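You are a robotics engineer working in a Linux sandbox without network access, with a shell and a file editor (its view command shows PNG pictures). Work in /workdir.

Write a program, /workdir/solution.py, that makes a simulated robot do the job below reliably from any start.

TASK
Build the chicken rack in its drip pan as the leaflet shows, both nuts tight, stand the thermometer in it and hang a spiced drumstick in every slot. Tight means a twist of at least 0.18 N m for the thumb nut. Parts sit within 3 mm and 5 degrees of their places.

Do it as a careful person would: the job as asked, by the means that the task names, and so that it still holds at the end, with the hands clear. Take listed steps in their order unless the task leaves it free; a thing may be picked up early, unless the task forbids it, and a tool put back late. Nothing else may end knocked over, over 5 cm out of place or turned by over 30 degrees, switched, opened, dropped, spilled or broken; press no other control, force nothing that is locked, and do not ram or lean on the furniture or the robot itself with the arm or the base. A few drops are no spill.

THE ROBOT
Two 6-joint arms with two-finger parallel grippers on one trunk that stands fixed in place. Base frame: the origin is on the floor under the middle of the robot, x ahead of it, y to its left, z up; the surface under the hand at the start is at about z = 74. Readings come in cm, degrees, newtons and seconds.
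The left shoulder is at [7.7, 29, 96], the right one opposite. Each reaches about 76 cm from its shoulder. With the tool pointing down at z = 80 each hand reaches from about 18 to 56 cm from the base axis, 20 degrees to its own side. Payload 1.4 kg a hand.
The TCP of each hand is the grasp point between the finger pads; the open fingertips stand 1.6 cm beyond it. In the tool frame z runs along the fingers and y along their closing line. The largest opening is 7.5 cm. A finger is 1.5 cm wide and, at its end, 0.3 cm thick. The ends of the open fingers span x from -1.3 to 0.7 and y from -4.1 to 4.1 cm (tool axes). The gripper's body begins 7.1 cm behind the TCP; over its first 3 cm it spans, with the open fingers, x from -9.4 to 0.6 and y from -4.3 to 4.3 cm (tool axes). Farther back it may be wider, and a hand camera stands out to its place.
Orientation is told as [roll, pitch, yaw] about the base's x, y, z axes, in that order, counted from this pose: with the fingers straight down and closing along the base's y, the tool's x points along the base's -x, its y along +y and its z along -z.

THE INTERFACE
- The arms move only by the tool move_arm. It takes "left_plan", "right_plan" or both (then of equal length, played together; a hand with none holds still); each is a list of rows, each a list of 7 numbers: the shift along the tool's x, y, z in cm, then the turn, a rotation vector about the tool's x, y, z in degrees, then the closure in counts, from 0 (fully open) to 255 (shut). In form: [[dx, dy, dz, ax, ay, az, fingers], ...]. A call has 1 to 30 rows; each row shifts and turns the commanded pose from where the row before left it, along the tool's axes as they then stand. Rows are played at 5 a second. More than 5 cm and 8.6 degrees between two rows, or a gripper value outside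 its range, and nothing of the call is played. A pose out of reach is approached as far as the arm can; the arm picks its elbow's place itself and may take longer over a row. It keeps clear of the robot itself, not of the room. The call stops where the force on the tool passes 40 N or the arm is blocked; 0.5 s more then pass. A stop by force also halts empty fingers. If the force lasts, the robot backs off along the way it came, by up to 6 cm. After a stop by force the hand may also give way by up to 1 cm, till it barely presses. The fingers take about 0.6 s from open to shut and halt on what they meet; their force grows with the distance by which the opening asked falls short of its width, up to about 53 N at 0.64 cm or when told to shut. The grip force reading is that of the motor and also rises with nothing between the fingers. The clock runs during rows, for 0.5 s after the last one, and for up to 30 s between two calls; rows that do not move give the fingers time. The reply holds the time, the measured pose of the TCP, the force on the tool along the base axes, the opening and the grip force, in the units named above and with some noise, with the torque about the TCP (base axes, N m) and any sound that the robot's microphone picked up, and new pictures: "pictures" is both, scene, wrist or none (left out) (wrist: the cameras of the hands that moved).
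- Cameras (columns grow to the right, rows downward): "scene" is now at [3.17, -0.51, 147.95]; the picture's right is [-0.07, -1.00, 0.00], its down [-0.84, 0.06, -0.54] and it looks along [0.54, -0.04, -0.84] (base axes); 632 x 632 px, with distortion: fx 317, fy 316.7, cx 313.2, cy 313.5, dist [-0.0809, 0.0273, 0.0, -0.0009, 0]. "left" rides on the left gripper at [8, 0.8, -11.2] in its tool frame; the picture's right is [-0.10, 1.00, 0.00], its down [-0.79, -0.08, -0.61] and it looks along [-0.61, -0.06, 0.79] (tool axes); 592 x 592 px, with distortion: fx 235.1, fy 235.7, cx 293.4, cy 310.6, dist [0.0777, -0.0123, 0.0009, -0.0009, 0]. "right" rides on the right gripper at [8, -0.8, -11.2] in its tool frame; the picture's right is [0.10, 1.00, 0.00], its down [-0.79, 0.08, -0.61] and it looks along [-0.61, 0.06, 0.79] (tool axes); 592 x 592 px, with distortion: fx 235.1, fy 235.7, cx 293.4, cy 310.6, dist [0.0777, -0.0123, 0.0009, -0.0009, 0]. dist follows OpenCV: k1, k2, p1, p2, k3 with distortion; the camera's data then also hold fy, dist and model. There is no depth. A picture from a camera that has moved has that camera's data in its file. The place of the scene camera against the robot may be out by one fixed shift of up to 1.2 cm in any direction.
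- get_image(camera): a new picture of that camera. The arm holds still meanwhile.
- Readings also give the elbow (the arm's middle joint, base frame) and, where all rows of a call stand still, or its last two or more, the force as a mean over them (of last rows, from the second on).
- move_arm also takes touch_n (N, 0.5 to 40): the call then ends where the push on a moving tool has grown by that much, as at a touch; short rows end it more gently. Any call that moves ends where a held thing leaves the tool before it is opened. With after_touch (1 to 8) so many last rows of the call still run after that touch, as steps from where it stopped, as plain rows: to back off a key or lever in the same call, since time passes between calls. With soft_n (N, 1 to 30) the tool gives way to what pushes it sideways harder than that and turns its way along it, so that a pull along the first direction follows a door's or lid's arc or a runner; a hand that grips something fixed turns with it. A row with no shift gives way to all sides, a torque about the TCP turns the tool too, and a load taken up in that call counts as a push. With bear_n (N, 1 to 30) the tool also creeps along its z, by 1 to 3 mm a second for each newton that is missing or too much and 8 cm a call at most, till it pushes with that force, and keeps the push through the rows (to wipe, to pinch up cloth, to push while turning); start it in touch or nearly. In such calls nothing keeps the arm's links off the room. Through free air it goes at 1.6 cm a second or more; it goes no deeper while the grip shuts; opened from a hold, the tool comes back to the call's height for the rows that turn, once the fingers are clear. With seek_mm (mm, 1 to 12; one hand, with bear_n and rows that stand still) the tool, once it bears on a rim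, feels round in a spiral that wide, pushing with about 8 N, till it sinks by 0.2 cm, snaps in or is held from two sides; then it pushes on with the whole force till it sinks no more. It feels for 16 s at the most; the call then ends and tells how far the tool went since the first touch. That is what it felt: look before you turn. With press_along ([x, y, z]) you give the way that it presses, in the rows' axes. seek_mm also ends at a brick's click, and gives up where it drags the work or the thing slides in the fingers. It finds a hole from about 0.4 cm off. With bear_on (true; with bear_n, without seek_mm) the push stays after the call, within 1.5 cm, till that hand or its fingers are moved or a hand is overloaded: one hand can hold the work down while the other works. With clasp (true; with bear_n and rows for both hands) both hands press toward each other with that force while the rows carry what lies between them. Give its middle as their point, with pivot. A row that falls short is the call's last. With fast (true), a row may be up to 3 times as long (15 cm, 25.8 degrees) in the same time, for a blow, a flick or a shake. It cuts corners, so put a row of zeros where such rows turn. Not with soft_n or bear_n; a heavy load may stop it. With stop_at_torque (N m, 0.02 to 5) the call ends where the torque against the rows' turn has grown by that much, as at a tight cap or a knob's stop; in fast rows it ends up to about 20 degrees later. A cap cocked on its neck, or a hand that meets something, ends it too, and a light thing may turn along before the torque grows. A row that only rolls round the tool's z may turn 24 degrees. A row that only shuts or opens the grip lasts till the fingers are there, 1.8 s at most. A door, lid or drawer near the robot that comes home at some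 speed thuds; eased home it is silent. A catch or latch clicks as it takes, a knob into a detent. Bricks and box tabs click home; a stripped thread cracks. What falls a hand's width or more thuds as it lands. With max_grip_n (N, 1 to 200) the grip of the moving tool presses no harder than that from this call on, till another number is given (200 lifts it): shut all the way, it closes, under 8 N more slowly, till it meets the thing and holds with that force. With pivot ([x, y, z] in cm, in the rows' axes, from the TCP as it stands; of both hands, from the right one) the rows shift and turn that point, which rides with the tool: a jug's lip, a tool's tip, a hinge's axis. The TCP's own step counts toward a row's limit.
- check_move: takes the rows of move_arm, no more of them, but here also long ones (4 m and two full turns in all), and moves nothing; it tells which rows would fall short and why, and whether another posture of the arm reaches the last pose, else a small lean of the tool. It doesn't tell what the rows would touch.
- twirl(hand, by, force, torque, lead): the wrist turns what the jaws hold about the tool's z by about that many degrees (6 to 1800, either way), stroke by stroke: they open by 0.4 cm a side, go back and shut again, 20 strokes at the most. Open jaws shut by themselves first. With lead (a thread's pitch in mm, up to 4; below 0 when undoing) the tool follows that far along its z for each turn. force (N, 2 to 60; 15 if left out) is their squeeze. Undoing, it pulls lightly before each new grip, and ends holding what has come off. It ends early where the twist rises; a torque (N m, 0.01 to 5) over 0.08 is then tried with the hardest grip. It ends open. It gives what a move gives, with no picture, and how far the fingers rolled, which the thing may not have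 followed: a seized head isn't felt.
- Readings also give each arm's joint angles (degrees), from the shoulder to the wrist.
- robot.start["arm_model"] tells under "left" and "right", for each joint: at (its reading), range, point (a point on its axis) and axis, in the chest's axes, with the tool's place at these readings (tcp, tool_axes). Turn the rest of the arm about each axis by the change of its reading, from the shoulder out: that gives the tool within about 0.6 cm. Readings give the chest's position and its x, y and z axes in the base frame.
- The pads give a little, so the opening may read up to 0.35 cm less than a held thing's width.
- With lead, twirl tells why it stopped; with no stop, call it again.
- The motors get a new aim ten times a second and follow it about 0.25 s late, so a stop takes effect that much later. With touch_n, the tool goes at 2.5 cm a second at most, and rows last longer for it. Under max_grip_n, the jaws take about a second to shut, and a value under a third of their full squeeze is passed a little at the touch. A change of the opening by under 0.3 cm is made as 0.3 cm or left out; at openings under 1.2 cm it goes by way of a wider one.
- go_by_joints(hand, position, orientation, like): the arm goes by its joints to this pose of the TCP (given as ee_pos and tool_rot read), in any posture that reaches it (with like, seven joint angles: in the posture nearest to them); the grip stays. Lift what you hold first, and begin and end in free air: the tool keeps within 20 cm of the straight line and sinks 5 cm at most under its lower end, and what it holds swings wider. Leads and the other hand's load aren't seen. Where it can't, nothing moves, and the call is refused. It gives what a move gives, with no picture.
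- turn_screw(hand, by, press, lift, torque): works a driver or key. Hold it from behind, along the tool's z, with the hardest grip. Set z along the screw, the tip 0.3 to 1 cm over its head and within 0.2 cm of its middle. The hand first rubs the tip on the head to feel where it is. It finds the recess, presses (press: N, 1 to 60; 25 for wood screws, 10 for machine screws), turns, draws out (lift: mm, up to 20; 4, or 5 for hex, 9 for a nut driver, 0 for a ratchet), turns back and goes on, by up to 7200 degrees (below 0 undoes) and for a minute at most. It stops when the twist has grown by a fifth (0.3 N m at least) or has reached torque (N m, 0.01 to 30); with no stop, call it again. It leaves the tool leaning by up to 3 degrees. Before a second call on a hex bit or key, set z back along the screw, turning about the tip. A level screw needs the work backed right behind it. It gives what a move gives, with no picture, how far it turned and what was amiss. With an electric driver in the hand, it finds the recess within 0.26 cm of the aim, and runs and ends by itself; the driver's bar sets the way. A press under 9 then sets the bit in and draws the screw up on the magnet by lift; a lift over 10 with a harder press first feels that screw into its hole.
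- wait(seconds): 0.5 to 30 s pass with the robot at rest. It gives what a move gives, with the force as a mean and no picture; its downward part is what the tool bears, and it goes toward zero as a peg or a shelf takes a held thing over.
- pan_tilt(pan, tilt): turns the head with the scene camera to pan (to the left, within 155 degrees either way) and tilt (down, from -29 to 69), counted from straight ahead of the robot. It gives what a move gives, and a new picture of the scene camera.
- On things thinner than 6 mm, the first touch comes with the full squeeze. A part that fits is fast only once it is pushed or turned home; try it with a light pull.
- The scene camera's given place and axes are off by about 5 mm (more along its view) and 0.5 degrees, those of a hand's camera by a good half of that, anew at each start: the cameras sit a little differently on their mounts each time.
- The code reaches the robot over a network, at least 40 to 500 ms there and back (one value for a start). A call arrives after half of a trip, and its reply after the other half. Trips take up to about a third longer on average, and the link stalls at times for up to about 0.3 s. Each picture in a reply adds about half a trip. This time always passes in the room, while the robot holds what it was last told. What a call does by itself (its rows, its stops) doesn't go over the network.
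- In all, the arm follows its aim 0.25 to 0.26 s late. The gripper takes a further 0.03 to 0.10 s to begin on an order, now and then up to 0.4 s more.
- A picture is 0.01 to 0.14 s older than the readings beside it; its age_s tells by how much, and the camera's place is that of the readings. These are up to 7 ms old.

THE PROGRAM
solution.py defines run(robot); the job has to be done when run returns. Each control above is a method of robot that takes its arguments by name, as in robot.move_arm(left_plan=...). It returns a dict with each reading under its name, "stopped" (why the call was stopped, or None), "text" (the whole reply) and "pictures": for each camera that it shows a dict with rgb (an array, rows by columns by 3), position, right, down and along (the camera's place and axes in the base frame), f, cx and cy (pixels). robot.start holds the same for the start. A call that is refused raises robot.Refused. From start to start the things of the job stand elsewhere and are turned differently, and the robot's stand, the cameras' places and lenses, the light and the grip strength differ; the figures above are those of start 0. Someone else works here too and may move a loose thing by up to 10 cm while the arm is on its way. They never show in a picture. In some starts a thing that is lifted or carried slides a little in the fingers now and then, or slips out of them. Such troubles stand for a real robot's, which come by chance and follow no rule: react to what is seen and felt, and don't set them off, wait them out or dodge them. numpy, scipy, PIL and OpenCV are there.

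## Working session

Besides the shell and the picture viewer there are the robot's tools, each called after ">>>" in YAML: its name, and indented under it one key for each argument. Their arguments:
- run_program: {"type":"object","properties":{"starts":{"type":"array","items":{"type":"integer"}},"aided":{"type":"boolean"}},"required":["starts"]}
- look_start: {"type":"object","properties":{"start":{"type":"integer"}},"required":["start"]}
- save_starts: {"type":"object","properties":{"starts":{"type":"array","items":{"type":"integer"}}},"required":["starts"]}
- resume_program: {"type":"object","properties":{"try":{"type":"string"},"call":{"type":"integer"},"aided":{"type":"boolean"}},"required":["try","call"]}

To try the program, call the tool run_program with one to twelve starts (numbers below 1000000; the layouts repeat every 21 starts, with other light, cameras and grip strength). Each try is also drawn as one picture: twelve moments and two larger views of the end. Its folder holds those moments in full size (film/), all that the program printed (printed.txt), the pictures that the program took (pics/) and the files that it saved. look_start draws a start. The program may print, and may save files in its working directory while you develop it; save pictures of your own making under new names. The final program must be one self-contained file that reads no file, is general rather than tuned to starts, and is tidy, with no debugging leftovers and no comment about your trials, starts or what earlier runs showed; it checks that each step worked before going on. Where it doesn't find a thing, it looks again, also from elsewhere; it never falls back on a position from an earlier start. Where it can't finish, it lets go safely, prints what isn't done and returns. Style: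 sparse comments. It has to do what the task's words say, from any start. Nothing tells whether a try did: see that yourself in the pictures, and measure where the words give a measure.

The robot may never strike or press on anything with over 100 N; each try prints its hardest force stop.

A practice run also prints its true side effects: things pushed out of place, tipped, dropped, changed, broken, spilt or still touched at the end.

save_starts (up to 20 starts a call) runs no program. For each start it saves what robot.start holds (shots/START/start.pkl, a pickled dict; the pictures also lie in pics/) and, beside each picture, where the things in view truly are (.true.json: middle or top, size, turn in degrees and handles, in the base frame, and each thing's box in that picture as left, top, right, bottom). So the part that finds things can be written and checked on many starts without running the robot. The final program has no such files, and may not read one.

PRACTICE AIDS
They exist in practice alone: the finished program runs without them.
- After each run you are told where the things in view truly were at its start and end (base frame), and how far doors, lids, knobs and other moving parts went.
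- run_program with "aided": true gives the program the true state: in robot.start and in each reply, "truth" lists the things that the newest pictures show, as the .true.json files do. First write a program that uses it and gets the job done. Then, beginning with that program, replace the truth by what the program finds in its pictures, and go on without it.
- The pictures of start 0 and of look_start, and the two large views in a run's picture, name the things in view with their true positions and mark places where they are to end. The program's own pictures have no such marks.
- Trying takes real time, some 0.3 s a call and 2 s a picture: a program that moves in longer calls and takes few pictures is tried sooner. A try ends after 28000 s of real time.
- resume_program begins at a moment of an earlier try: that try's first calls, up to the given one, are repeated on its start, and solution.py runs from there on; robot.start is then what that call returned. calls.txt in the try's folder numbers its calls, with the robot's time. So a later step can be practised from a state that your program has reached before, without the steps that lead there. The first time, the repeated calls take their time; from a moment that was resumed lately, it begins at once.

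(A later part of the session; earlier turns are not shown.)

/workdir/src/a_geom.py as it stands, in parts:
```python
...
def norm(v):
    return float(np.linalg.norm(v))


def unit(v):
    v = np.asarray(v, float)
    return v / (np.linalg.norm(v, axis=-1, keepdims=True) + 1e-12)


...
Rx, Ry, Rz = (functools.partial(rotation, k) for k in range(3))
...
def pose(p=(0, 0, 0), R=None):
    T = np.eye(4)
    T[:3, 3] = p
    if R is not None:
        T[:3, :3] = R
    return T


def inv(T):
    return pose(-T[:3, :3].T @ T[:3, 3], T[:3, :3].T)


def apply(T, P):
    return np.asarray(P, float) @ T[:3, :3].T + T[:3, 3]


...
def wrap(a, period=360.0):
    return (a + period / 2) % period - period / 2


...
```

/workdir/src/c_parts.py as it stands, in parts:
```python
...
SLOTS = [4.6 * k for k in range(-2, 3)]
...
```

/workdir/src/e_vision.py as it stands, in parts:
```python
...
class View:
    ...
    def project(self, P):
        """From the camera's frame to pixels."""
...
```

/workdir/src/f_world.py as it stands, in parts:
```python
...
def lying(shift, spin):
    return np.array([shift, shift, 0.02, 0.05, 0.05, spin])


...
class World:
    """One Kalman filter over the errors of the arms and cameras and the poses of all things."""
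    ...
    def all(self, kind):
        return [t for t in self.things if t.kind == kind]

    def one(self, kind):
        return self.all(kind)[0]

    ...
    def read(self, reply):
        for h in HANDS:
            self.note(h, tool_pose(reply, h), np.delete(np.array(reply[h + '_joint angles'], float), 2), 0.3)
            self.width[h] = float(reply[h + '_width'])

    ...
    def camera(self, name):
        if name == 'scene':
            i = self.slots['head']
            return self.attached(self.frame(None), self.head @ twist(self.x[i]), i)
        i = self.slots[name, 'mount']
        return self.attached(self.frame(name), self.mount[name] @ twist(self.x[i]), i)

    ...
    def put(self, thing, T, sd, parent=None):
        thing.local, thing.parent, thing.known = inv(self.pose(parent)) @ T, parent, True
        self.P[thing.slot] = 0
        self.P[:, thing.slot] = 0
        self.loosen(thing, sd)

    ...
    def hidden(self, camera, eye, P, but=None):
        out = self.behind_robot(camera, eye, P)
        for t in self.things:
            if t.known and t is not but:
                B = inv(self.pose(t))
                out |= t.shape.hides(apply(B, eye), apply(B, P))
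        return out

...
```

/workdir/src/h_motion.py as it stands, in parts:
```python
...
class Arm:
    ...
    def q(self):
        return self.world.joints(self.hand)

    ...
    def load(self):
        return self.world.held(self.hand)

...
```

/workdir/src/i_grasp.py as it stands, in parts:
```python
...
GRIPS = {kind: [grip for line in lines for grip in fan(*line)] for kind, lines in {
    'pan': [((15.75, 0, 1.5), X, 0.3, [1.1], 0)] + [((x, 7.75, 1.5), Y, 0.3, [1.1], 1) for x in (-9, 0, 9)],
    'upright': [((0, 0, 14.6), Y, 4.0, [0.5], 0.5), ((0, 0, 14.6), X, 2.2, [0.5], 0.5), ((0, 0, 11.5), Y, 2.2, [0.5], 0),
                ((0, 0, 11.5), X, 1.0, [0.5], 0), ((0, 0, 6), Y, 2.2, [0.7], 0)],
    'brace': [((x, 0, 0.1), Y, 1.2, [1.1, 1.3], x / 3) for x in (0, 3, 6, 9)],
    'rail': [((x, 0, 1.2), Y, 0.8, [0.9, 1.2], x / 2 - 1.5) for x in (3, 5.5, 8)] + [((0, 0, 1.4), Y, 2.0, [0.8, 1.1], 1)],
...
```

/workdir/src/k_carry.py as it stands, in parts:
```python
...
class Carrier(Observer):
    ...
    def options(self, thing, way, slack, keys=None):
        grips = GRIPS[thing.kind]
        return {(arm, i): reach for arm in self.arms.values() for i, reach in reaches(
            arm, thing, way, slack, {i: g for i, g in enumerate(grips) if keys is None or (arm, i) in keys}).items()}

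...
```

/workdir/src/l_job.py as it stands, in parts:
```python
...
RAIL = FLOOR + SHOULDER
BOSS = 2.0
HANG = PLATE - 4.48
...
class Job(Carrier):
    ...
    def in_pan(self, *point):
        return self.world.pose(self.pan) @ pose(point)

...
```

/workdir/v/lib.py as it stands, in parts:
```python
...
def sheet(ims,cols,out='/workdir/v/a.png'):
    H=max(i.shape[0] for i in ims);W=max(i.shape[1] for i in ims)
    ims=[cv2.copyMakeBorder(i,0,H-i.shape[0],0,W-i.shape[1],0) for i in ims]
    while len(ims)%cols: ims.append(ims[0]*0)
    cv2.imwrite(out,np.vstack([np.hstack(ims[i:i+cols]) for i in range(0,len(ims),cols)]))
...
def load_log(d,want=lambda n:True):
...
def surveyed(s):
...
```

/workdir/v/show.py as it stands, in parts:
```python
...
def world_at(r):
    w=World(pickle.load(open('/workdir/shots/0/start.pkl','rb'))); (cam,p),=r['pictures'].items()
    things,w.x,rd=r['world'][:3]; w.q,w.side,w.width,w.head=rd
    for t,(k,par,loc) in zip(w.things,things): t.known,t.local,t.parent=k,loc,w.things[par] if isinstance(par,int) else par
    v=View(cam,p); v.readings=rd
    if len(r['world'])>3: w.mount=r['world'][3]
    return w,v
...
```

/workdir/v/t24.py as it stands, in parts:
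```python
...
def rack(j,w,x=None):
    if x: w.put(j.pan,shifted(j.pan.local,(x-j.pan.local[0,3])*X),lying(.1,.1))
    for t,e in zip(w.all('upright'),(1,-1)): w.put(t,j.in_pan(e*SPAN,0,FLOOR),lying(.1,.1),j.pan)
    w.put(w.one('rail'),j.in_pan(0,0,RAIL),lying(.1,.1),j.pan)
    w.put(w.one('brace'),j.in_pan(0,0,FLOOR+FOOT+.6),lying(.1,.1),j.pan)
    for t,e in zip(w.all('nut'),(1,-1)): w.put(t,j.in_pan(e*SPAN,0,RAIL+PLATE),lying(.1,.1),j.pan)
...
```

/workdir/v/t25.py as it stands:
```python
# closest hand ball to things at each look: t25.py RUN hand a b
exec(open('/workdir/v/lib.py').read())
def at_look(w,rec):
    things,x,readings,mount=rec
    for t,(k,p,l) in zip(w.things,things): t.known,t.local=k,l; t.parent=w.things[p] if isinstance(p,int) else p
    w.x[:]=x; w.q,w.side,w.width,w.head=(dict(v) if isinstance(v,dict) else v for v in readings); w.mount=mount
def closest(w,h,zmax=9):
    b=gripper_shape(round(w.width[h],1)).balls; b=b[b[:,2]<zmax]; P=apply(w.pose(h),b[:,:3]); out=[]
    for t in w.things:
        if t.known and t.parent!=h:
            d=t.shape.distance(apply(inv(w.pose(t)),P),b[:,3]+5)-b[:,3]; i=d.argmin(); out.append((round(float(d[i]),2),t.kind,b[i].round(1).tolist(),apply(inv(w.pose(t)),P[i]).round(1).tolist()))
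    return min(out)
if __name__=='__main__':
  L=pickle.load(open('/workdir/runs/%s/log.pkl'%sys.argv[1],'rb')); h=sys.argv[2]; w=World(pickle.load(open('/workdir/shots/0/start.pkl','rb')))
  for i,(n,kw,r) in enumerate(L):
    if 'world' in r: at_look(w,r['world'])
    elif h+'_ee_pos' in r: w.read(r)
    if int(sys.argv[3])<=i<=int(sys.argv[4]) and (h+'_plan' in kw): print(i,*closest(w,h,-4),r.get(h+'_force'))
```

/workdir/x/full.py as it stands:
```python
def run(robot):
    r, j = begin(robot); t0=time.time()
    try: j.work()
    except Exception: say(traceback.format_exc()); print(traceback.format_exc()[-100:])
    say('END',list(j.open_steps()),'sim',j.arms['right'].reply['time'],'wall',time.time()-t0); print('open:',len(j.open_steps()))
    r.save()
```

```bash
cd /workdir && cat > /tmp/p.py <<'E'
import numpy as np, itertools
np.set_printoptions(precision=3,suppress=True,linewidth=190)
R=np.load('/tmp/D.npy'); R=R[np.isin(R[:,0],(0,4,7,8,11,14,19))]; q,tr,dq,run,own=(R[:,4+6*k:10+6*k] for k in range(5)); held,n,big,fast=R[:,34:].T
ok=(q[:,2:3]>50)&(abs(dq)>.6)&(dq*run>0)&(abs(run)>1)&(fast[:,None]==0)
ok[:,1:5]&=(held==0)[:,None]
M=np.array([[0.4, 0.5, 0.45, 0.5, 0.62, 0.53], [0, 0.14, 0.13, 0.06, 0.19, 0], [0, -0.03, -0.03, -0.01, -0.09, 0],[0]*6,[0]*6,[0]*6,[0]*6]).T
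def go(sd=(.1,.03,.02,0,0,.12,.14),L=8,L2=30,k=.1,r=.1,M=M):
    S=np.outer([0.8, 1, 1.3, 1.2, 1, 1],sd)**2; E=np.full((len(R),6),np.nan); I=np.eye(7)
    for i in range(len(R)):
        if i==0 or R[i,2]!=R[i-1,2]: x=M.copy(); P=S[:,:,None]*I
        a=np.exp(-abs(dq[i])/L-abs(dq[i]).max()/L2-k*(abs(run[i])>.05)); keep=np.ones((6,7)); keep[:,5:]=a[:,None]
        x=x*keep; P=P*keep[:,:,None]*keep[:,None,:]+((1-keep**2)*S)[:,:,None]*I
        s=np.sign(dq[i]); H=np.stack([s,s*abs(own[i]),own[i],s*0+1,s*(R[i,3]==0),s,s*0+1],1)*ok[i][:,None]
        e=(tr[i]-(H*x).sum(1))*ok[i]; PH=np.einsum('jab,jb->ja',P,H); K=PH/((PH*H).sum(1)+r*r)[:,None]
        x=x+K*np.clip(e,-.9,.9)[:,None]; P=P-K[:,:,None]*PH[:,None,:]; E[i,ok[i]]=e[ok[i]]
    g=R[:,3]==1
    return np.nanmean(abs(E[g]),0)
print(go())
print('bias',go((.1,.03,.02,.2,0,.12,.14)))
print('bias+speed',go((.1,.03,.02,.2,.2,.12,.14)))
print('more',go((.15,.04,.04,.25,.2,.12,.14)))
print('r',go((.1,.03,.02,.2,.2,.12,.14),r=.2))
print('L',go((.1,.03,.02,.2,.2,.12,.14),r=.2,L=25,L2=80))
print('L3',go((.1,.03,.02,.2,.2,.12,.14),r=.2,L=3))
print('rip',go((.1,.03,.02,.2,.2,.06,.2),r=.2,L=25,L2=80))
print('rip2',go((.1,.03,.02,.2,.2,.2,.08),r=.2,L=25,L2=80))
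E
v/py /tmp/p.py
```

```text
[0.141 0.201 0.406 0.333 0.228 0.315]
bias [0.127 0.201 0.383 0.295 0.203 0.305]
bias+speed [0.124 0.205 0.387 0.299 0.186 0.297]
more [0.125 0.203 0.386 0.3   0.183 0.299]
r [0.13  0.211 0.396 0.303 0.192 0.303]
L [0.125 0.202 0.381 0.295 0.191 0.292]
L3 [0.132 0.22  0.408 0.311 0.194 0.311]
rip [0.118 0.196 0.353 0.288 0.185 0.285]
rip2 [0.134 0.213 0.417 0.309 0.21  0.304]
```

```bash
cd /workdir; awk '$1>=790 && $1<=895' runs/029_start4/dbg.txt | cut -c1-210 | grep -v "TEXT False" | sed 's/inn [0-9.]* [a-z0-9 ]*|/|/' | head -50; echo; awk '$1>=765 && $1<=794' runs/029_start2/dbg.txt | cut -c1-210 | grep -v "TEXT False" | sed 's/inn [0-9.]* [a-z0-9 ]*|/|/'
```

```text
 791 see r | dr 0.79 moved 0.03/0.6 [0.04 0.06 0.14]
 791 PLAN drumstick 1s right w 2.25 3.9 at [ 47. -31.  77.] q [-15.  35. 120.   5.  46. -62.] to [ 32. -10.  92.] q [ 11.  18. 121.  50.  42.  80.] cost 1.1 1.3 2.4
 796 see r | dr 0.93 moved 0.01/0.0 [0.05 0.04 0.14]
 798 see r | dr 0.82 moved 0.00/0.1 [0.05 0.03 0.14]
 800 see r | dr 1.00 moved 0.01/0.1 [0.05 0.02 0.13]
 802 settle [ 0.23 -0.03  0.07] [ 0.32 -0.05  0.11] [0.04 0.02 0.04]
 803 jaws (0, 18) 2.17 16.6
 805 see r | dr 0.77 moved 0.08/0.7 [-0.1   0.07  0.12]
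 809 see r | pa 0.78 moved 0.04/0.1 | dr -1.00 moved 0.00/0.0 [ 0.14 -0.06  0.12]
 811 see r | pa 0.81 moved 0.07/0.2 | dr -1.00 moved 0.00/0.0 [0.15 0.02 0.12]
 813 settle [-0.25 -0.   -0.15] [-0.13  0.12  0.02] [-0.05 -0.03  0.01]
 814   in [-0.05 -0.06  0.84  0.14  0.27 -0.08] [ 1.6 -3.3 -0.1]
 819 see r | pa 0.92 moved 0.01/0.1 | dr 0.77 moved 0.64/3.8 [-0.03 -0.09  0.68]
 819   hung [-0.13 -0.08  0.61 -0.39  0.2  -3.72]
 819 TROUBLE the drumstick does not hang right ['hang_drumstick2357']
 819 STEP drumstick 4 1484.5 1279.4
 819 PLAN drumstick 1s right w 2.25 3.9 at [31. -9. 91.] q [ 33.  12. 106.  63.  89.  91.] to [31. -9. 92.] q [ 48.  15. 102.  64.  89. -72.] cost 1.3 0.9 2.2
 823 see r | dr 0.76 moved 0.39/1.1 [-0.09  0.01  0.31]
 825 see r | dr -1.00 moved 0.00/0.0 [-0.08  0.01  0.31]
 827 see r | dr -1.00 moved 0.05/0.1 [-0.09  0.01  0.26]
 832 settle [-0.25 -0.12  0.21] [0.28 0.23 0.19] [-0.01  0.05  0.18] [-0.02  0.05  0.18] [0.02 0.06 0.18] [0.02 0.06 0.17]
 833 jaws (0, 18) 2.1 16.2
 835 see r | dr 0.77 moved 0.08/0.8 [-0.1   0.06  0.26]
 836 see r | pa 0.93 moved 0.01/0.0 | dr 0.83 moved 0.04/0.3 [-0.12  0.18  0.13]
 839 see r | pa 0.82 moved 0.02/0.0 | dr 1.00 moved 0.06/0.6 [ 0.01 -0.01  0.21]
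 841   in [ 0.01 -0.11  0.85 -0.36 -0.04  0.03] [-0.7 -1.4 -2. ]
 846 see r | pa 0.87 moved 0.01/0.0 | dr 0.76 moved 0.12/0.8 [ 0.02 -0.04  0.08]
 846   hung [-0.03 -0.1   0.01  0.33  0.76 -0.03]
 846 STEP drumstick 5 1533.6 1279.4
 846 PLAN drumstick 4s left w 2.25 3.9 at [40. 20. 77.] q [ -7.  46. 114.  28.  51.  80.] to [27. -9. 91.] q [ 55.  10. 125.  -8.  66. -16.] cost 1.2 1.3 2.5
 851 see l | dr 0.80 moved 0.00/0.0 [-0.05  0.04  0.09]
 853 see l | dr 0.86 moved 0.00/0.0 [-0.04  0.05  0.09]
 855 see l | dr 0.81 moved 0.00/0.0 [-0.04  0.05  0.09]
 857 settle [-0.11 -0.07 -0.13] [-0.14 -0.04 -0.07] [ 0.11 -0.05 -0.03]
 858 jaws (0, 18) 2.17 16.4
 860 see l | dr 0.93 moved 0.12/1.2 [-0.07  0.09  0.24]
 865 see l | pa 0.66 moved 0.10/0.1 | dr 0.98 moved 1.46/13.4 [ 0.35 -1.36  0.17]
 867 see l | pa 0.66 moved 0.03/0.1 | dr 0.83 moved 0.10/1.3 [ 0.24 -1.12 -0.13]
 868   in [ 0.08 -0.66  1.23 -1.52 -0.4  -0.64] [ 0.8 -4.  -0.6]
 868 TROUBLE the drumstick did not go into its slot ['hang_drumstick2349']
 871 STEP drumstick 5 1545.8 1588.7
 873 see l | pa 0.65 moved 0.02/0.0 | dr 0.85 moved 0.07/0.7 [ 0.26 -1.14 -0.14]
 875 see l | pa 0.64 moved 0.01/0.0 | dr 0.80 moved 0.06/0.4 [ 0.25 -1.18 -0.04]
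 877 settle [ 0.13 -0.09  0.18] [ 0.13 -0.06  0.15] [0.04 0.06 0.06]
 878   in [-0.03 -0.67  1.12 -1.32 -0.32 -0.61] [ 0.5 -3.7 -1.8]
 878 TROUBLE the drumstick did not go into its slot ['hang_drumstick2349']
 881 STEP drumstick 5 1545.8 1603.3
 882 see l | pa 0.65 moved 0.01/0.0 | dr 0.88 moved 0.02/0.4 [ 0.19 -1.11 -0.14]
 884 see l | pa 0.57 moved 0.01/0.0 | dr 0.92 moved 1.27/10.2 [0.05 0.12 0.03]
 889 settle [-0.07  0.63 -0.01] [ 0.07 -0.13  0.47] [ 0.01 -0.08 -0.09] [ 0.03 -0.07 -0.06] [ 0.02 -0.07 -0.06] [ 0.02 -0.07 -0.06]

 765 see r | dr 0.92 moved 0.03/0.1 [-0.07  0.03  0.18]
 767 see r | dr 0.93 moved 0.01/0.0 [-0.06  0.03  0.18]
 769 see r | dr 0.90 moved 0.01/0.0 [-0.06  0.02  0.18]
 770 jaws (0, 18) 2.18 16.2
 772 see r | dr 0.93 moved 0.57/6.5 [ 0.01 -0.05  0.39]
 776 see r | pa 0.84 moved 0.01/0.0 | dr 0.81 moved 0.03/0.2 [ 0.01 -0.87  0.04]
 778 see r | pa 0.81 moved 0.03/0.0 | dr 0.81 moved 0.03/0.3 [ 0.04 -0.8   0.05]
 780   in [-0.47 -0.73  0.85 -1.98  1.65 -1.16] [-3.8 -4.2  2.9]
 780 TROUBLE the drumstick did not go into its slot ['hang_drumstick2349']
 783 STEP drumstick 4 1470.0 1251.2
 784 see r | pa 0.82 moved 0.80/2.7 | dr 0.96 moved 0.49/5.5 [-0.09 -0.08  0.17]
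 787 see r | pa 1.00 moved 0.09/0.3 | dr 0.96 moved 0.02/0.2 [-0.31  0.14  0.14]
 789   in [-0.03  0.06  0.94  0.34  0.16  0.  ] [-0.5 -1.9 -0.3]
 794 see r | pa 1.00 moved 0.03/0.1 | dr 0.80 moved 0.09/0.1 [-0.11 -0.    0.12]
 794   hung [ 0.02 -0.08  0.04 -0.04 -0.06  0.06]
 794 STEP drumstick 5 1488.9 1251.2
 794 DETOUR drumstick 2s right w 2.25 3.9 at [ 47. -28.  77.] q [-4. 43. 98. 41. 90. 87.] to [ 36. -27.  77.] q [ -1.  30. 120.  31.  90.  34.] cost 0.9 0.8 5.7
```

```bash
cd /workdir && ls start0 start0/pics pics | head -30; python - <<'E'
import json,glob
f=glob.glob('/workdir/shots/0/pics/*scene*.true.json')[0]
d=json.load(open(f)); print(type(d)); 
for t in (d if isinstance(d,list) else d.get('things',d)): print(str(t)[:260])
E
```

```text
pics:

start0:
pics

start0/pics:
000_left.json
000_left.png
000_right.json
000_right.png
000_scene.json
000_scene.png
<class 'dict'>
{'name': 'drip pan', 'centre': [49.7, -4.8, 75.0], 'size': [16.0, 32.0, 2.0], 'yaw': -92.0, 'tilt': 0, 'foot_top_z': [74.0, 76.0], 'box': [289, 265, 353, 365]}
{'name': 'rack upright', 'centre': [36.8, -39.0, 82.2], 'size': [10.0, 2.8, 16.4], 'yaw': -87.0, 'tilt': 0, 'foot_top_z': [74.0, 90.4], 'box': [431, 314, 483, 354]}
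{'name': 'rack upright', 'centre': [45.5, -37.5, 82.2], 'size': [10.0, 2.8, 16.4], 'yaw': -61.0, 'tilt': 0, 'foot_top_z': [74.0, 90.4], 'box': [420, 282, 465, 331]}
{'name': 'cross brace', 'centre': [44.8, 44.5, 74.6], 'size': [1.2, 25.7, 1.2], 'yaw': -93.0, 'tilt': 0, 'foot_top_z': [74.0, 75.2], 'box': [122, 297, 155, 382]}
{'name': 'slotted rail', 'centre': [59.7, 33.6, 75.0], 'size': [10.0, 30.0, 2.0], 'yaw': -98.0, 'tilt': 0, 'foot_top_z': [74.0, 76.0], 'box': [155, 255, 199, 337]}
{'name': 'oven thermometer', 'centre': [34.4, -49.8, 75.8], 'size': [3.6, 3.6, 8.3], 'yaw': 75.0, 'tilt': 90, 'foot_top_z': [74.0, 77.6], 'box': [486, 333, 502, 365]}
{'name': 'spiced drumstick', 'centre': [36.7, 16.1, 76.5], 'size': [4.0, 3.8, 11.5], 'yaw': 178.0, 'tilt': 96, 'foot_top_z': [74.0, 79.0], 'box': [217, 347, 262, 363]}
{'name': 'spiced drumstick', 'centre': [43.7, 15.8, 76.5], 'size': [4.0, 3.8, 11.5], 'yaw': 178.0, 'tilt': 96, 'foot_top_z': [74.0, 79.0], 'box': [220, 323, 265, 339]}
{'name': 'spiced drumstick', 'centre': [50.7, 15.6, 76.5], 'size': [4.0, 3.8, 11.5], 'yaw': 178.0, 'tilt': 96, 'foot_top_z': [74.0, 79.0], 'box': [226, 302, 266, 314]}
{'name': 'spiced drumstick', 'centre': [57.7, 15.3, 76.5], 'size': [4.0, 3.8, 11.5], 'yaw': 178.0, 'tilt': 96, 'foot_top_z': [74.0, 79.0], 'box': [249, 282, 267, 295]}
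{'name': 'spiced drumstick', 'centre': [64.6, 15.0, 76.5], 'size': [4.0, 3.8, 11.5], 'yaw': 178.0, 'tilt': 96, 'foot_top_z': [74.0, 79.0], 'box': [243, 263, 269, 275]}
{'name': 'spiced drumstick', 'centre': [35.9, -22.5, 76.5], 'size': [4.0, 3.8, 11.5], 'yaw': -2.0, 'tilt': 96, 'foot_top_z': [74.0, 79.0], 'box': [370, 342, 414, 358]}
{'name': 'spiced drumstick', 'centre': [42.9, -22.7, 76.5], 'size': [4.0, 3.8, 11.5], 'yaw': -2.0, 'tilt': 96, 'foot_top_z': [74.0, 79.0], 'box': [367, 319, 410, 334]}
{'name': 'spiced drumstick', 'centre': [49.9, -23.0, 76.5], 'size': [4.0, 3.8, 11.5], 'yaw': -2.0, 'tilt': 96, 'foot_top_z': [74.0, 79.0], 'box': [364, 297, 403, 312]}
{'name': 'spiced drumstick', 'centre': [56.8, -23.3, 76.5], 'size': [4.0, 3.8, 11.5], 'yaw': -2.0, 'tilt': 96, 'foot_top_z': [74.0, 79.0], 'box': [361, 277, 374, 291]}
{'name': 'spiced drumstick', 'centre': [63.8, -23.6, 76.5], 'size': [4.0, 3.8, 11.5], 'yaw': -2.0, 'tilt': 96, 'foot_top_z': [74.0, 79.0], 'box': [359, 259, 381, 273]}
```

View /workdir/runs/029_start8/film.png

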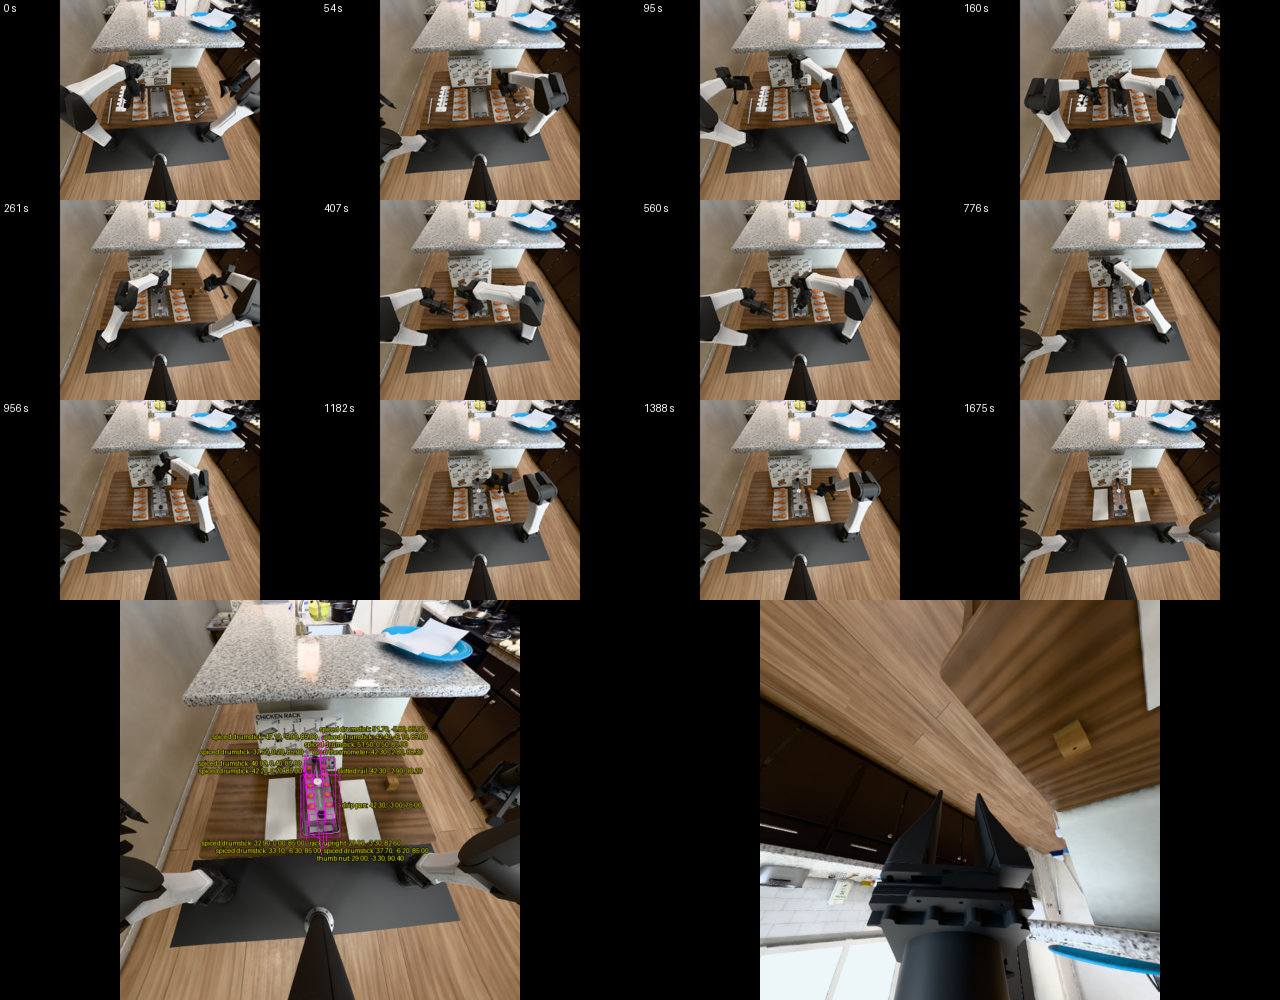

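```bash
cd /workdir && python - <<'E'
import cv2,numpy as np
o=[]
for c in ('scene','left','right'):
    im=cv2.imread(f'start0/pics/000_{c}.png'); m=(im[...,0]>180)&(im[...,2]>180)&(im[...,1]<90)
    if m.any():
        y,x=np.nonzero(m); print(c,x.min(),x.max(),y.min(),y.max()); h=max(np.ptp(x),np.ptp(y))//2+10; cx,cy=(x.min()+x.max())//2,(y.min()+y.max())//2
        k=700/(2*h); o.append(cv2.warpAffine(im,np.array([[k,0,350-k*cx],[0,k,350-k*cy]]),(700,700),flags=cv2.INTER_CUBIC))
cv2.imwrite('v/a.png',np.hstack(o[:2]))
E
```

```text
scene 122 502 234 384
left 0 558 162 414
right 42 591 171 396
```

View /workdir/v/a.png

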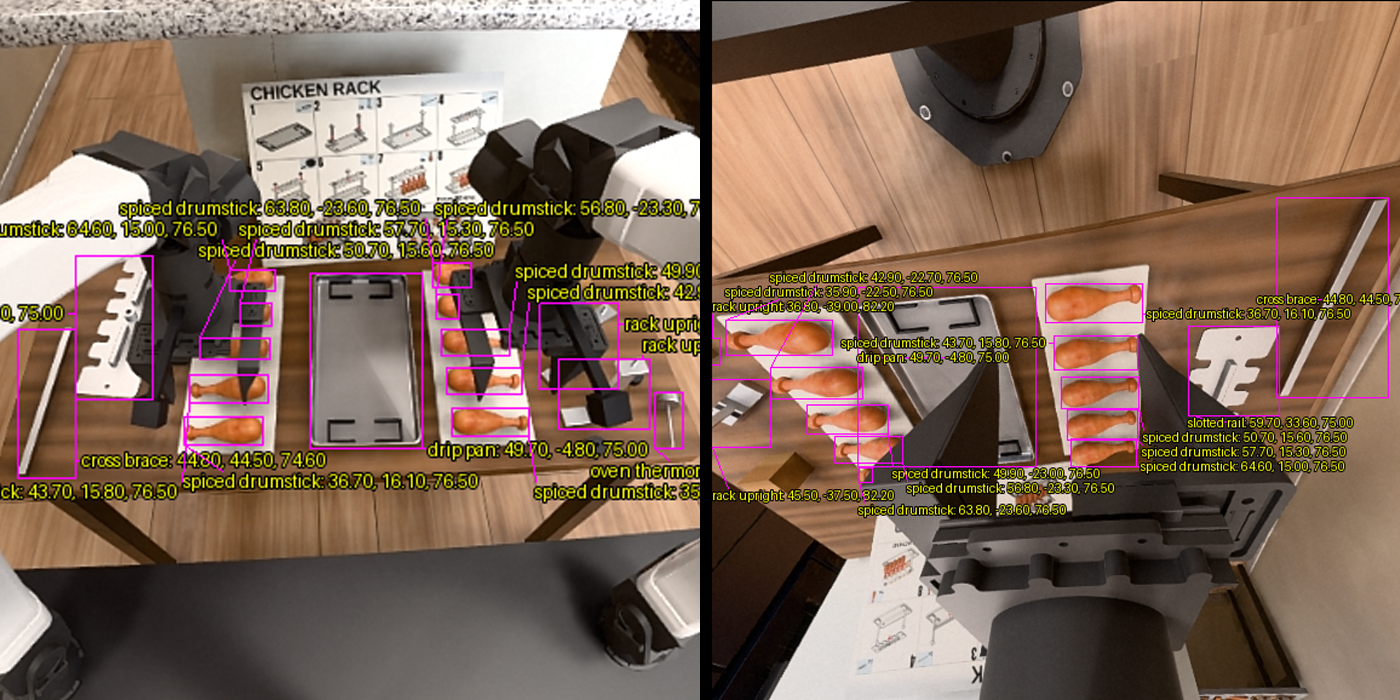

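```bash
cd /workdir && cat > /tmp/p.py <<'E'
exec(open('/workdir/v/t25.py').read().split("if __name__")[0])
exec(open('/workdir/v/show.py').read().split("if __name__")[0].split('\n',2)[2])
best=[]; up=Ry(-60)@X; w=World(pickle.load(open('/workdir/shots/0/start.pkl','rb')))
for s in (0,2,4,7,8,10,11,12,14,19):
    L=pickle.load(open('/workdir/runs/029_start%d/log.pkl'%s,'rb')); b=[]
    for i,(n,kw,r) in enumerate(L):
        if 'world' in r and kw['camera']!='scene':
            at_look(w,r['world']); C=w.pose(kw['camera'])@w.mount[kw['camera']]; T=w.pose(w.one('leaflet'))
            P=apply(T,[4.5*up-10*Y-.5*X,4.5*up-14*Y-.5*X,4.5*up-6*Y-.5*X]); p=apply(inv(C),P)
            if (p[:,2]>1.1*abs(p[:,:2]).max(1)).all() and norm(p[0])<40 and not w.hidden(kw['camera'],C[:3,3],P).any(): b.append((p[0,2]/abs(unit(P[0]-C[:3,3])@T[:3,:3]@Ry(-60)@Z),s,i))
    best+=sorted(b)[:1]
ims=[]
for d,s,i in sorted(best)[:2]:
    print(d,s,i)
    for n,kw,r in load_log('029_start%d'%s,lambda n:n==i):
        if any(p['n']==i for p in (r.get('pictures') or {}).values()):
            w,v=world_at(r); U,V=np.meshgrid(np.arange(1200)/70,np.arange(560)/70); P=(8.5-V)[...,None]*up+(-2-U)[...,None]*Y+.45*Z
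            uv=v.project(apply(inv(w.camera(v.camera)[0])@w.pose(w.one('leaflet')),P.reshape(-1,3))).reshape(560,1200,2).astype(np.float32)
            ims.append(cv2.remap(np.clip(v.rgb[...,::-1],0,255).astype(np.uint8),uv[...,0],uv[...,1],cv2.INTER_CUBIC))
sheet(ims,1)
E
v/py /tmp/p.py
```

```text
13.568710393191175 12 677
21.231968291959333 14 461
```

View /workdir/v/a.png

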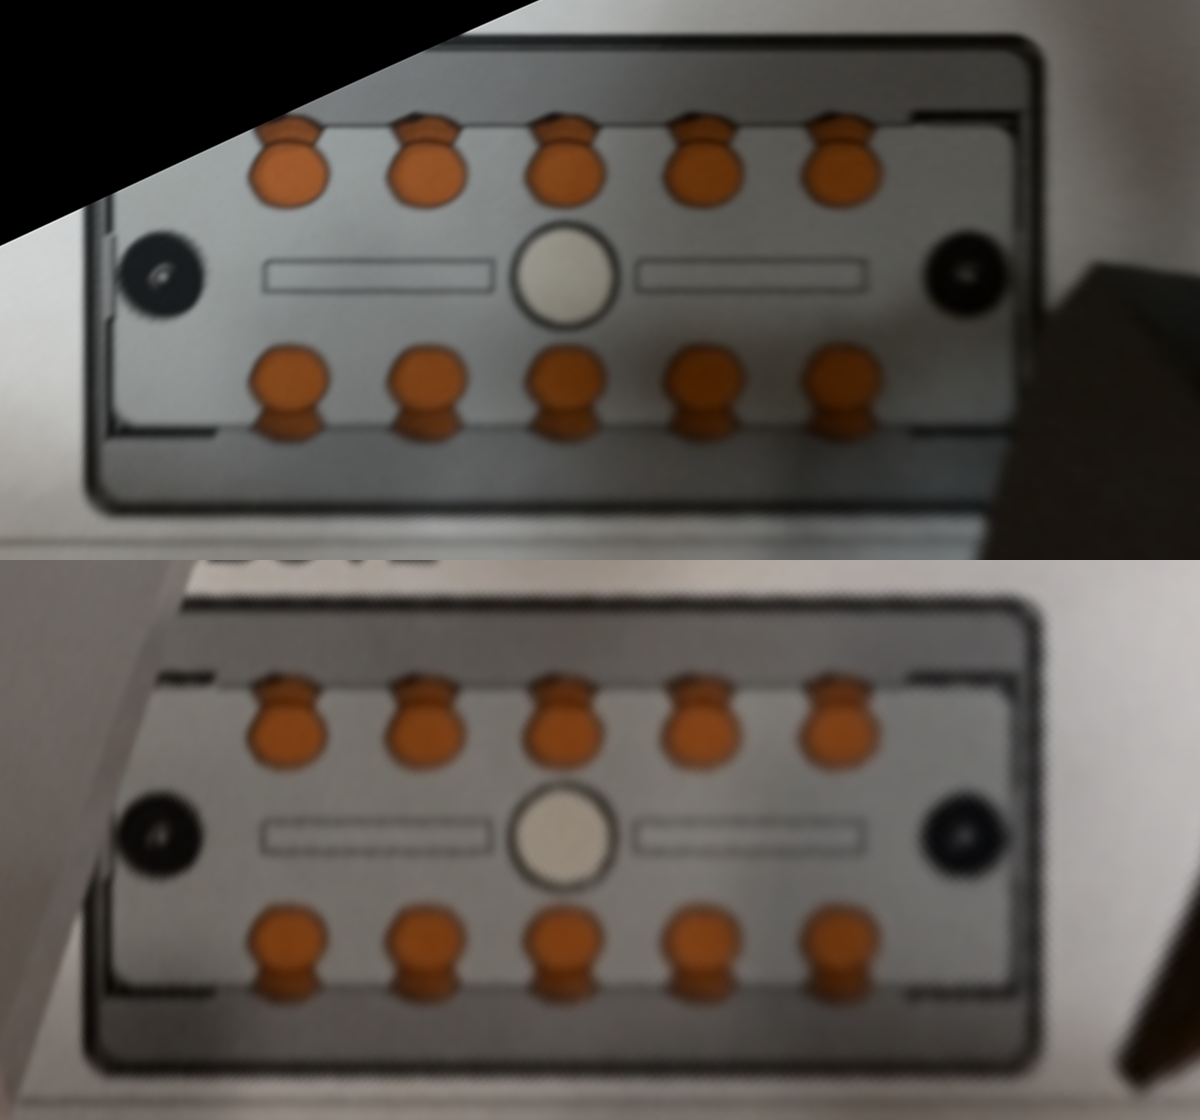

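```bash
cd /workdir; cat > v/t28.py <<'E'
# last true poses of all parts in the pan frame (aided runs): t28.py 'RUN*'
exec(open('/workdir/v/lib.py').read())
for d in sorted(glob.glob('/workdir/runs/%s/log.pkl'%sys.argv[1])):
    L=pickle.load(open(d,'rb')); got={}
    for n,kw,r in L[len(L)//2:]:
        tr=r.get('truth') or []; ra=[t for t in tr if t['name']=='slotted rail']
        if not ra: continue
        B=inv(pose(ra[0]['centre'],Rz(wrap(2*(ra[0]['yaw']+90))/2)))
        for t in tr:
            p=apply(B,t['centre'])
            if t['name']=='spiced drumstick' and abs(p[1])<4.5 and p[2]>-6: got[round(p[0]/4.6),p[1]>0]=(abs(p[1]),p[2],t['tilt'],t['yaw'])
    if got: print(d.split('/')[-2],' '.join('%.2f/%.1f/%d/%d'%v for k,v in sorted(got.items())))
E
v/py v/t28.py '029*'
```

```text
029_start0 3.16/-5.2/0/126 3.14/-5.2/0/19 3.18/-5.2/0/162 3.12/-5.2/0/18 3.20/-5.2/0/162 3.10/-5.2/0/7 3.22/-5.2/0/138 3.08/-5.2/0/19 3.24/-5.2/0/126 3.06/-5.2/0/18
029_start10 3.17/-5.2/0/-174 3.19/-5.2/0/7 3.13/-5.2/0/150 3.16/-5.2/0/18 3.16/-5.2/0/163 3.13/-5.2/0/19 3.16/-5.2/0/150 3.10/-5.2/0/18 3.22/-5.2/0/138 3.30/-5.2/0/31
029_start12 3.23/-5.2/0/-162 3.28/-5.2/0/-30 3.17/-5.2/0/-174 3.14/-5.2/0/-18 3.21/-5.2/0/-162 3.20/-5.2/0/7 3.13/-5.2/0/150 3.16/-5.2/0/18 3.08/-5.2/0/150 3.22/-5.2/0/19
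029_start2 3.29/-5.2/0/-162 3.42/-5.2/0/-18 3.25/-5.2/0/66 3.16/-5.2/0/-29 3.21/-5.2/0/172 3.11/-5.2/0/7 3.17/-5.2/0/159 3.15/-5.2/0/19 3.22/-5.2/0/147 3.09/-5.2/0/18
029_start4 3.18/-5.2/0/7 3.19/-5.2/0/12 3.12/-5.2/0/174 3.17/-5.2/0/-6 3.14/-5.2/0/161 3.24/-5.2/0/-18 3.08/-5.2/0/162 3.20/-5.2/0/18
029_start7 3.23/-5.2/0/-163 3.13/-5.2/0/-30 3.16/-5.2/0/173 3.09/-5.2/0/90 3.21/-5.2/0/173 3.14/-5.2/0/6 3.16/-5.2/0/161 3.09/-5.2/0/18 3.39/-5.2/0/148 3.16/-5.2/0/30
029_start8 3.08/-5.2/0/-163 3.23/-5.2/0/-30 3.14/-5.2/0/173 3.27/-5.2/0/6 3.20/-5.2/0/173 3.10/-5.2/0/6 3.17/-5.2/0/138 3.14/-5.2/0/18 3.23/-5.2/0/149 3.08/-5.2/0/30
```

```bash
cd /workdir && cat > /tmp/p.py <<'E'
exec(open('/workdir/v/t24.py').read().split("if __name__")[0])
sp=spins
for s in (4,2,14,0,1,9,10):
    j,w=surveyed(s); x0=j.pan.local[0,3]; x=x0-np.clip(x0-45,0,4); rack(j,w,x); d=w.all('drumstick')[0]; out=[]
    w.put(w.one('thermometer'),j.in_pan(0,0,RAIL+BOSS-2.95),lying(.1,.1),j.pan)
    for side in (-1,1):
        for sx in SLOTS[::-1]:
            way=[j.in_pan(sx,side*o,RAIL+HANG+.9) for o in (7.5,5,3.4)]; c=[]
            for f in (lambda k,T:[pose(),pose(R=Rz(180))],sp):
                spins=f; o=j.options(d,way,1.0); o={k:v for k,v in o.items() if GRIPS['drumstick'][k[1]].width>2}; c.append((min([r.cost for r in o.values()],default=99),len(o)))
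            out.append('%.1f(%d)/%.1f(%d)'%(*c[0],*c[1]))
    print(s,'%.0f'%x,' '.join(out),flush=True)
E
v/py /tmp/p.py
```

```text
4 36 1.0(6)/1.0(24) 0.9(6)/0.9(23) 99.0(0)/0.9(21) 0.9(12)/0.9(25) 0.9(13)/0.9(26) 1.0(10)/1.0(28) 1.0(9)/1.0(33) 99.0(0)/0.9(29) 0.9(15)/0.9(30) 0.9(16)/0.9(30)
2 38 1.0(7)/1.0(23) 0.9(6)/0.9(21) 99.0(0)/0.9(20) 0.9(12)/0.9(28) 0.9(15)/0.9(29) 1.0(9)/1.0(27) 1.0(9)/1.0(28) 99.0(0)/0.9(26) 0.9(15)/0.9(33) 0.9(15)/0.9(31)
14 43 1.0(5)/1.0(15) 1.0(6)/1.0(18) 99.0(0)/1.1(20) 0.9(17)/0.9(32) 0.9(11)/0.9(31) 1.1(6)/1.0(17) 1.0(6)/1.0(21) 99.0(0)/1.0(19) 1.0(17)/0.9(32) 0.9(11)/0.9(31)
0 46 1.1(4)/1.0(17) 1.0(4)/1.0(17) 99.0(0)/1.0(19) 0.9(15)/0.9(27) 0.9(15)/0.9(29) 1.1(4)/1.1(19) 1.1(4)/1.1(19) 99.0(0)/1.0(17) 1.0(16)/1.0(30) 1.0(16)/0.9(32)
1 49 1.1(3)/1.1(11) 1.0(3)/1.0(14) 99.0(0)/1.0(15) 1.0(14)/1.0(24) 0.9(13)/0.9(26) 1.2(2)/1.1(12) 1.1(3)/1.1(14) 99.0(0)/1.1(15) 1.0(16)/1.0(28) 1.0(15)/1.0(30)
9 50 1.1(3)/1.1(8) 1.1(3)/1.1(14) 99.0(0)/1.1(14) 1.0(13)/1.0(22) 1.0(13)/0.9(26) 1.2(3)/1.1(10) 1.1(3)/1.1(13) 99.0(0)/1.1(13) 1.0(15)/1.0(27) 1.0(14)/1.0(28)
10 53 1.1(2)/1.1(8) 1.1(2)/1.1(11) 99.0(0)/1.1(12) 1.0(12)/1.0(22) 1.0(12)/1.0(24) 1.2(1)/1.1(9) 1.1(1)/1.1(12) 99.0(0)/1.1(13) 1.0(14)/1.0(27) 1.0(14)/1.0(29)
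```

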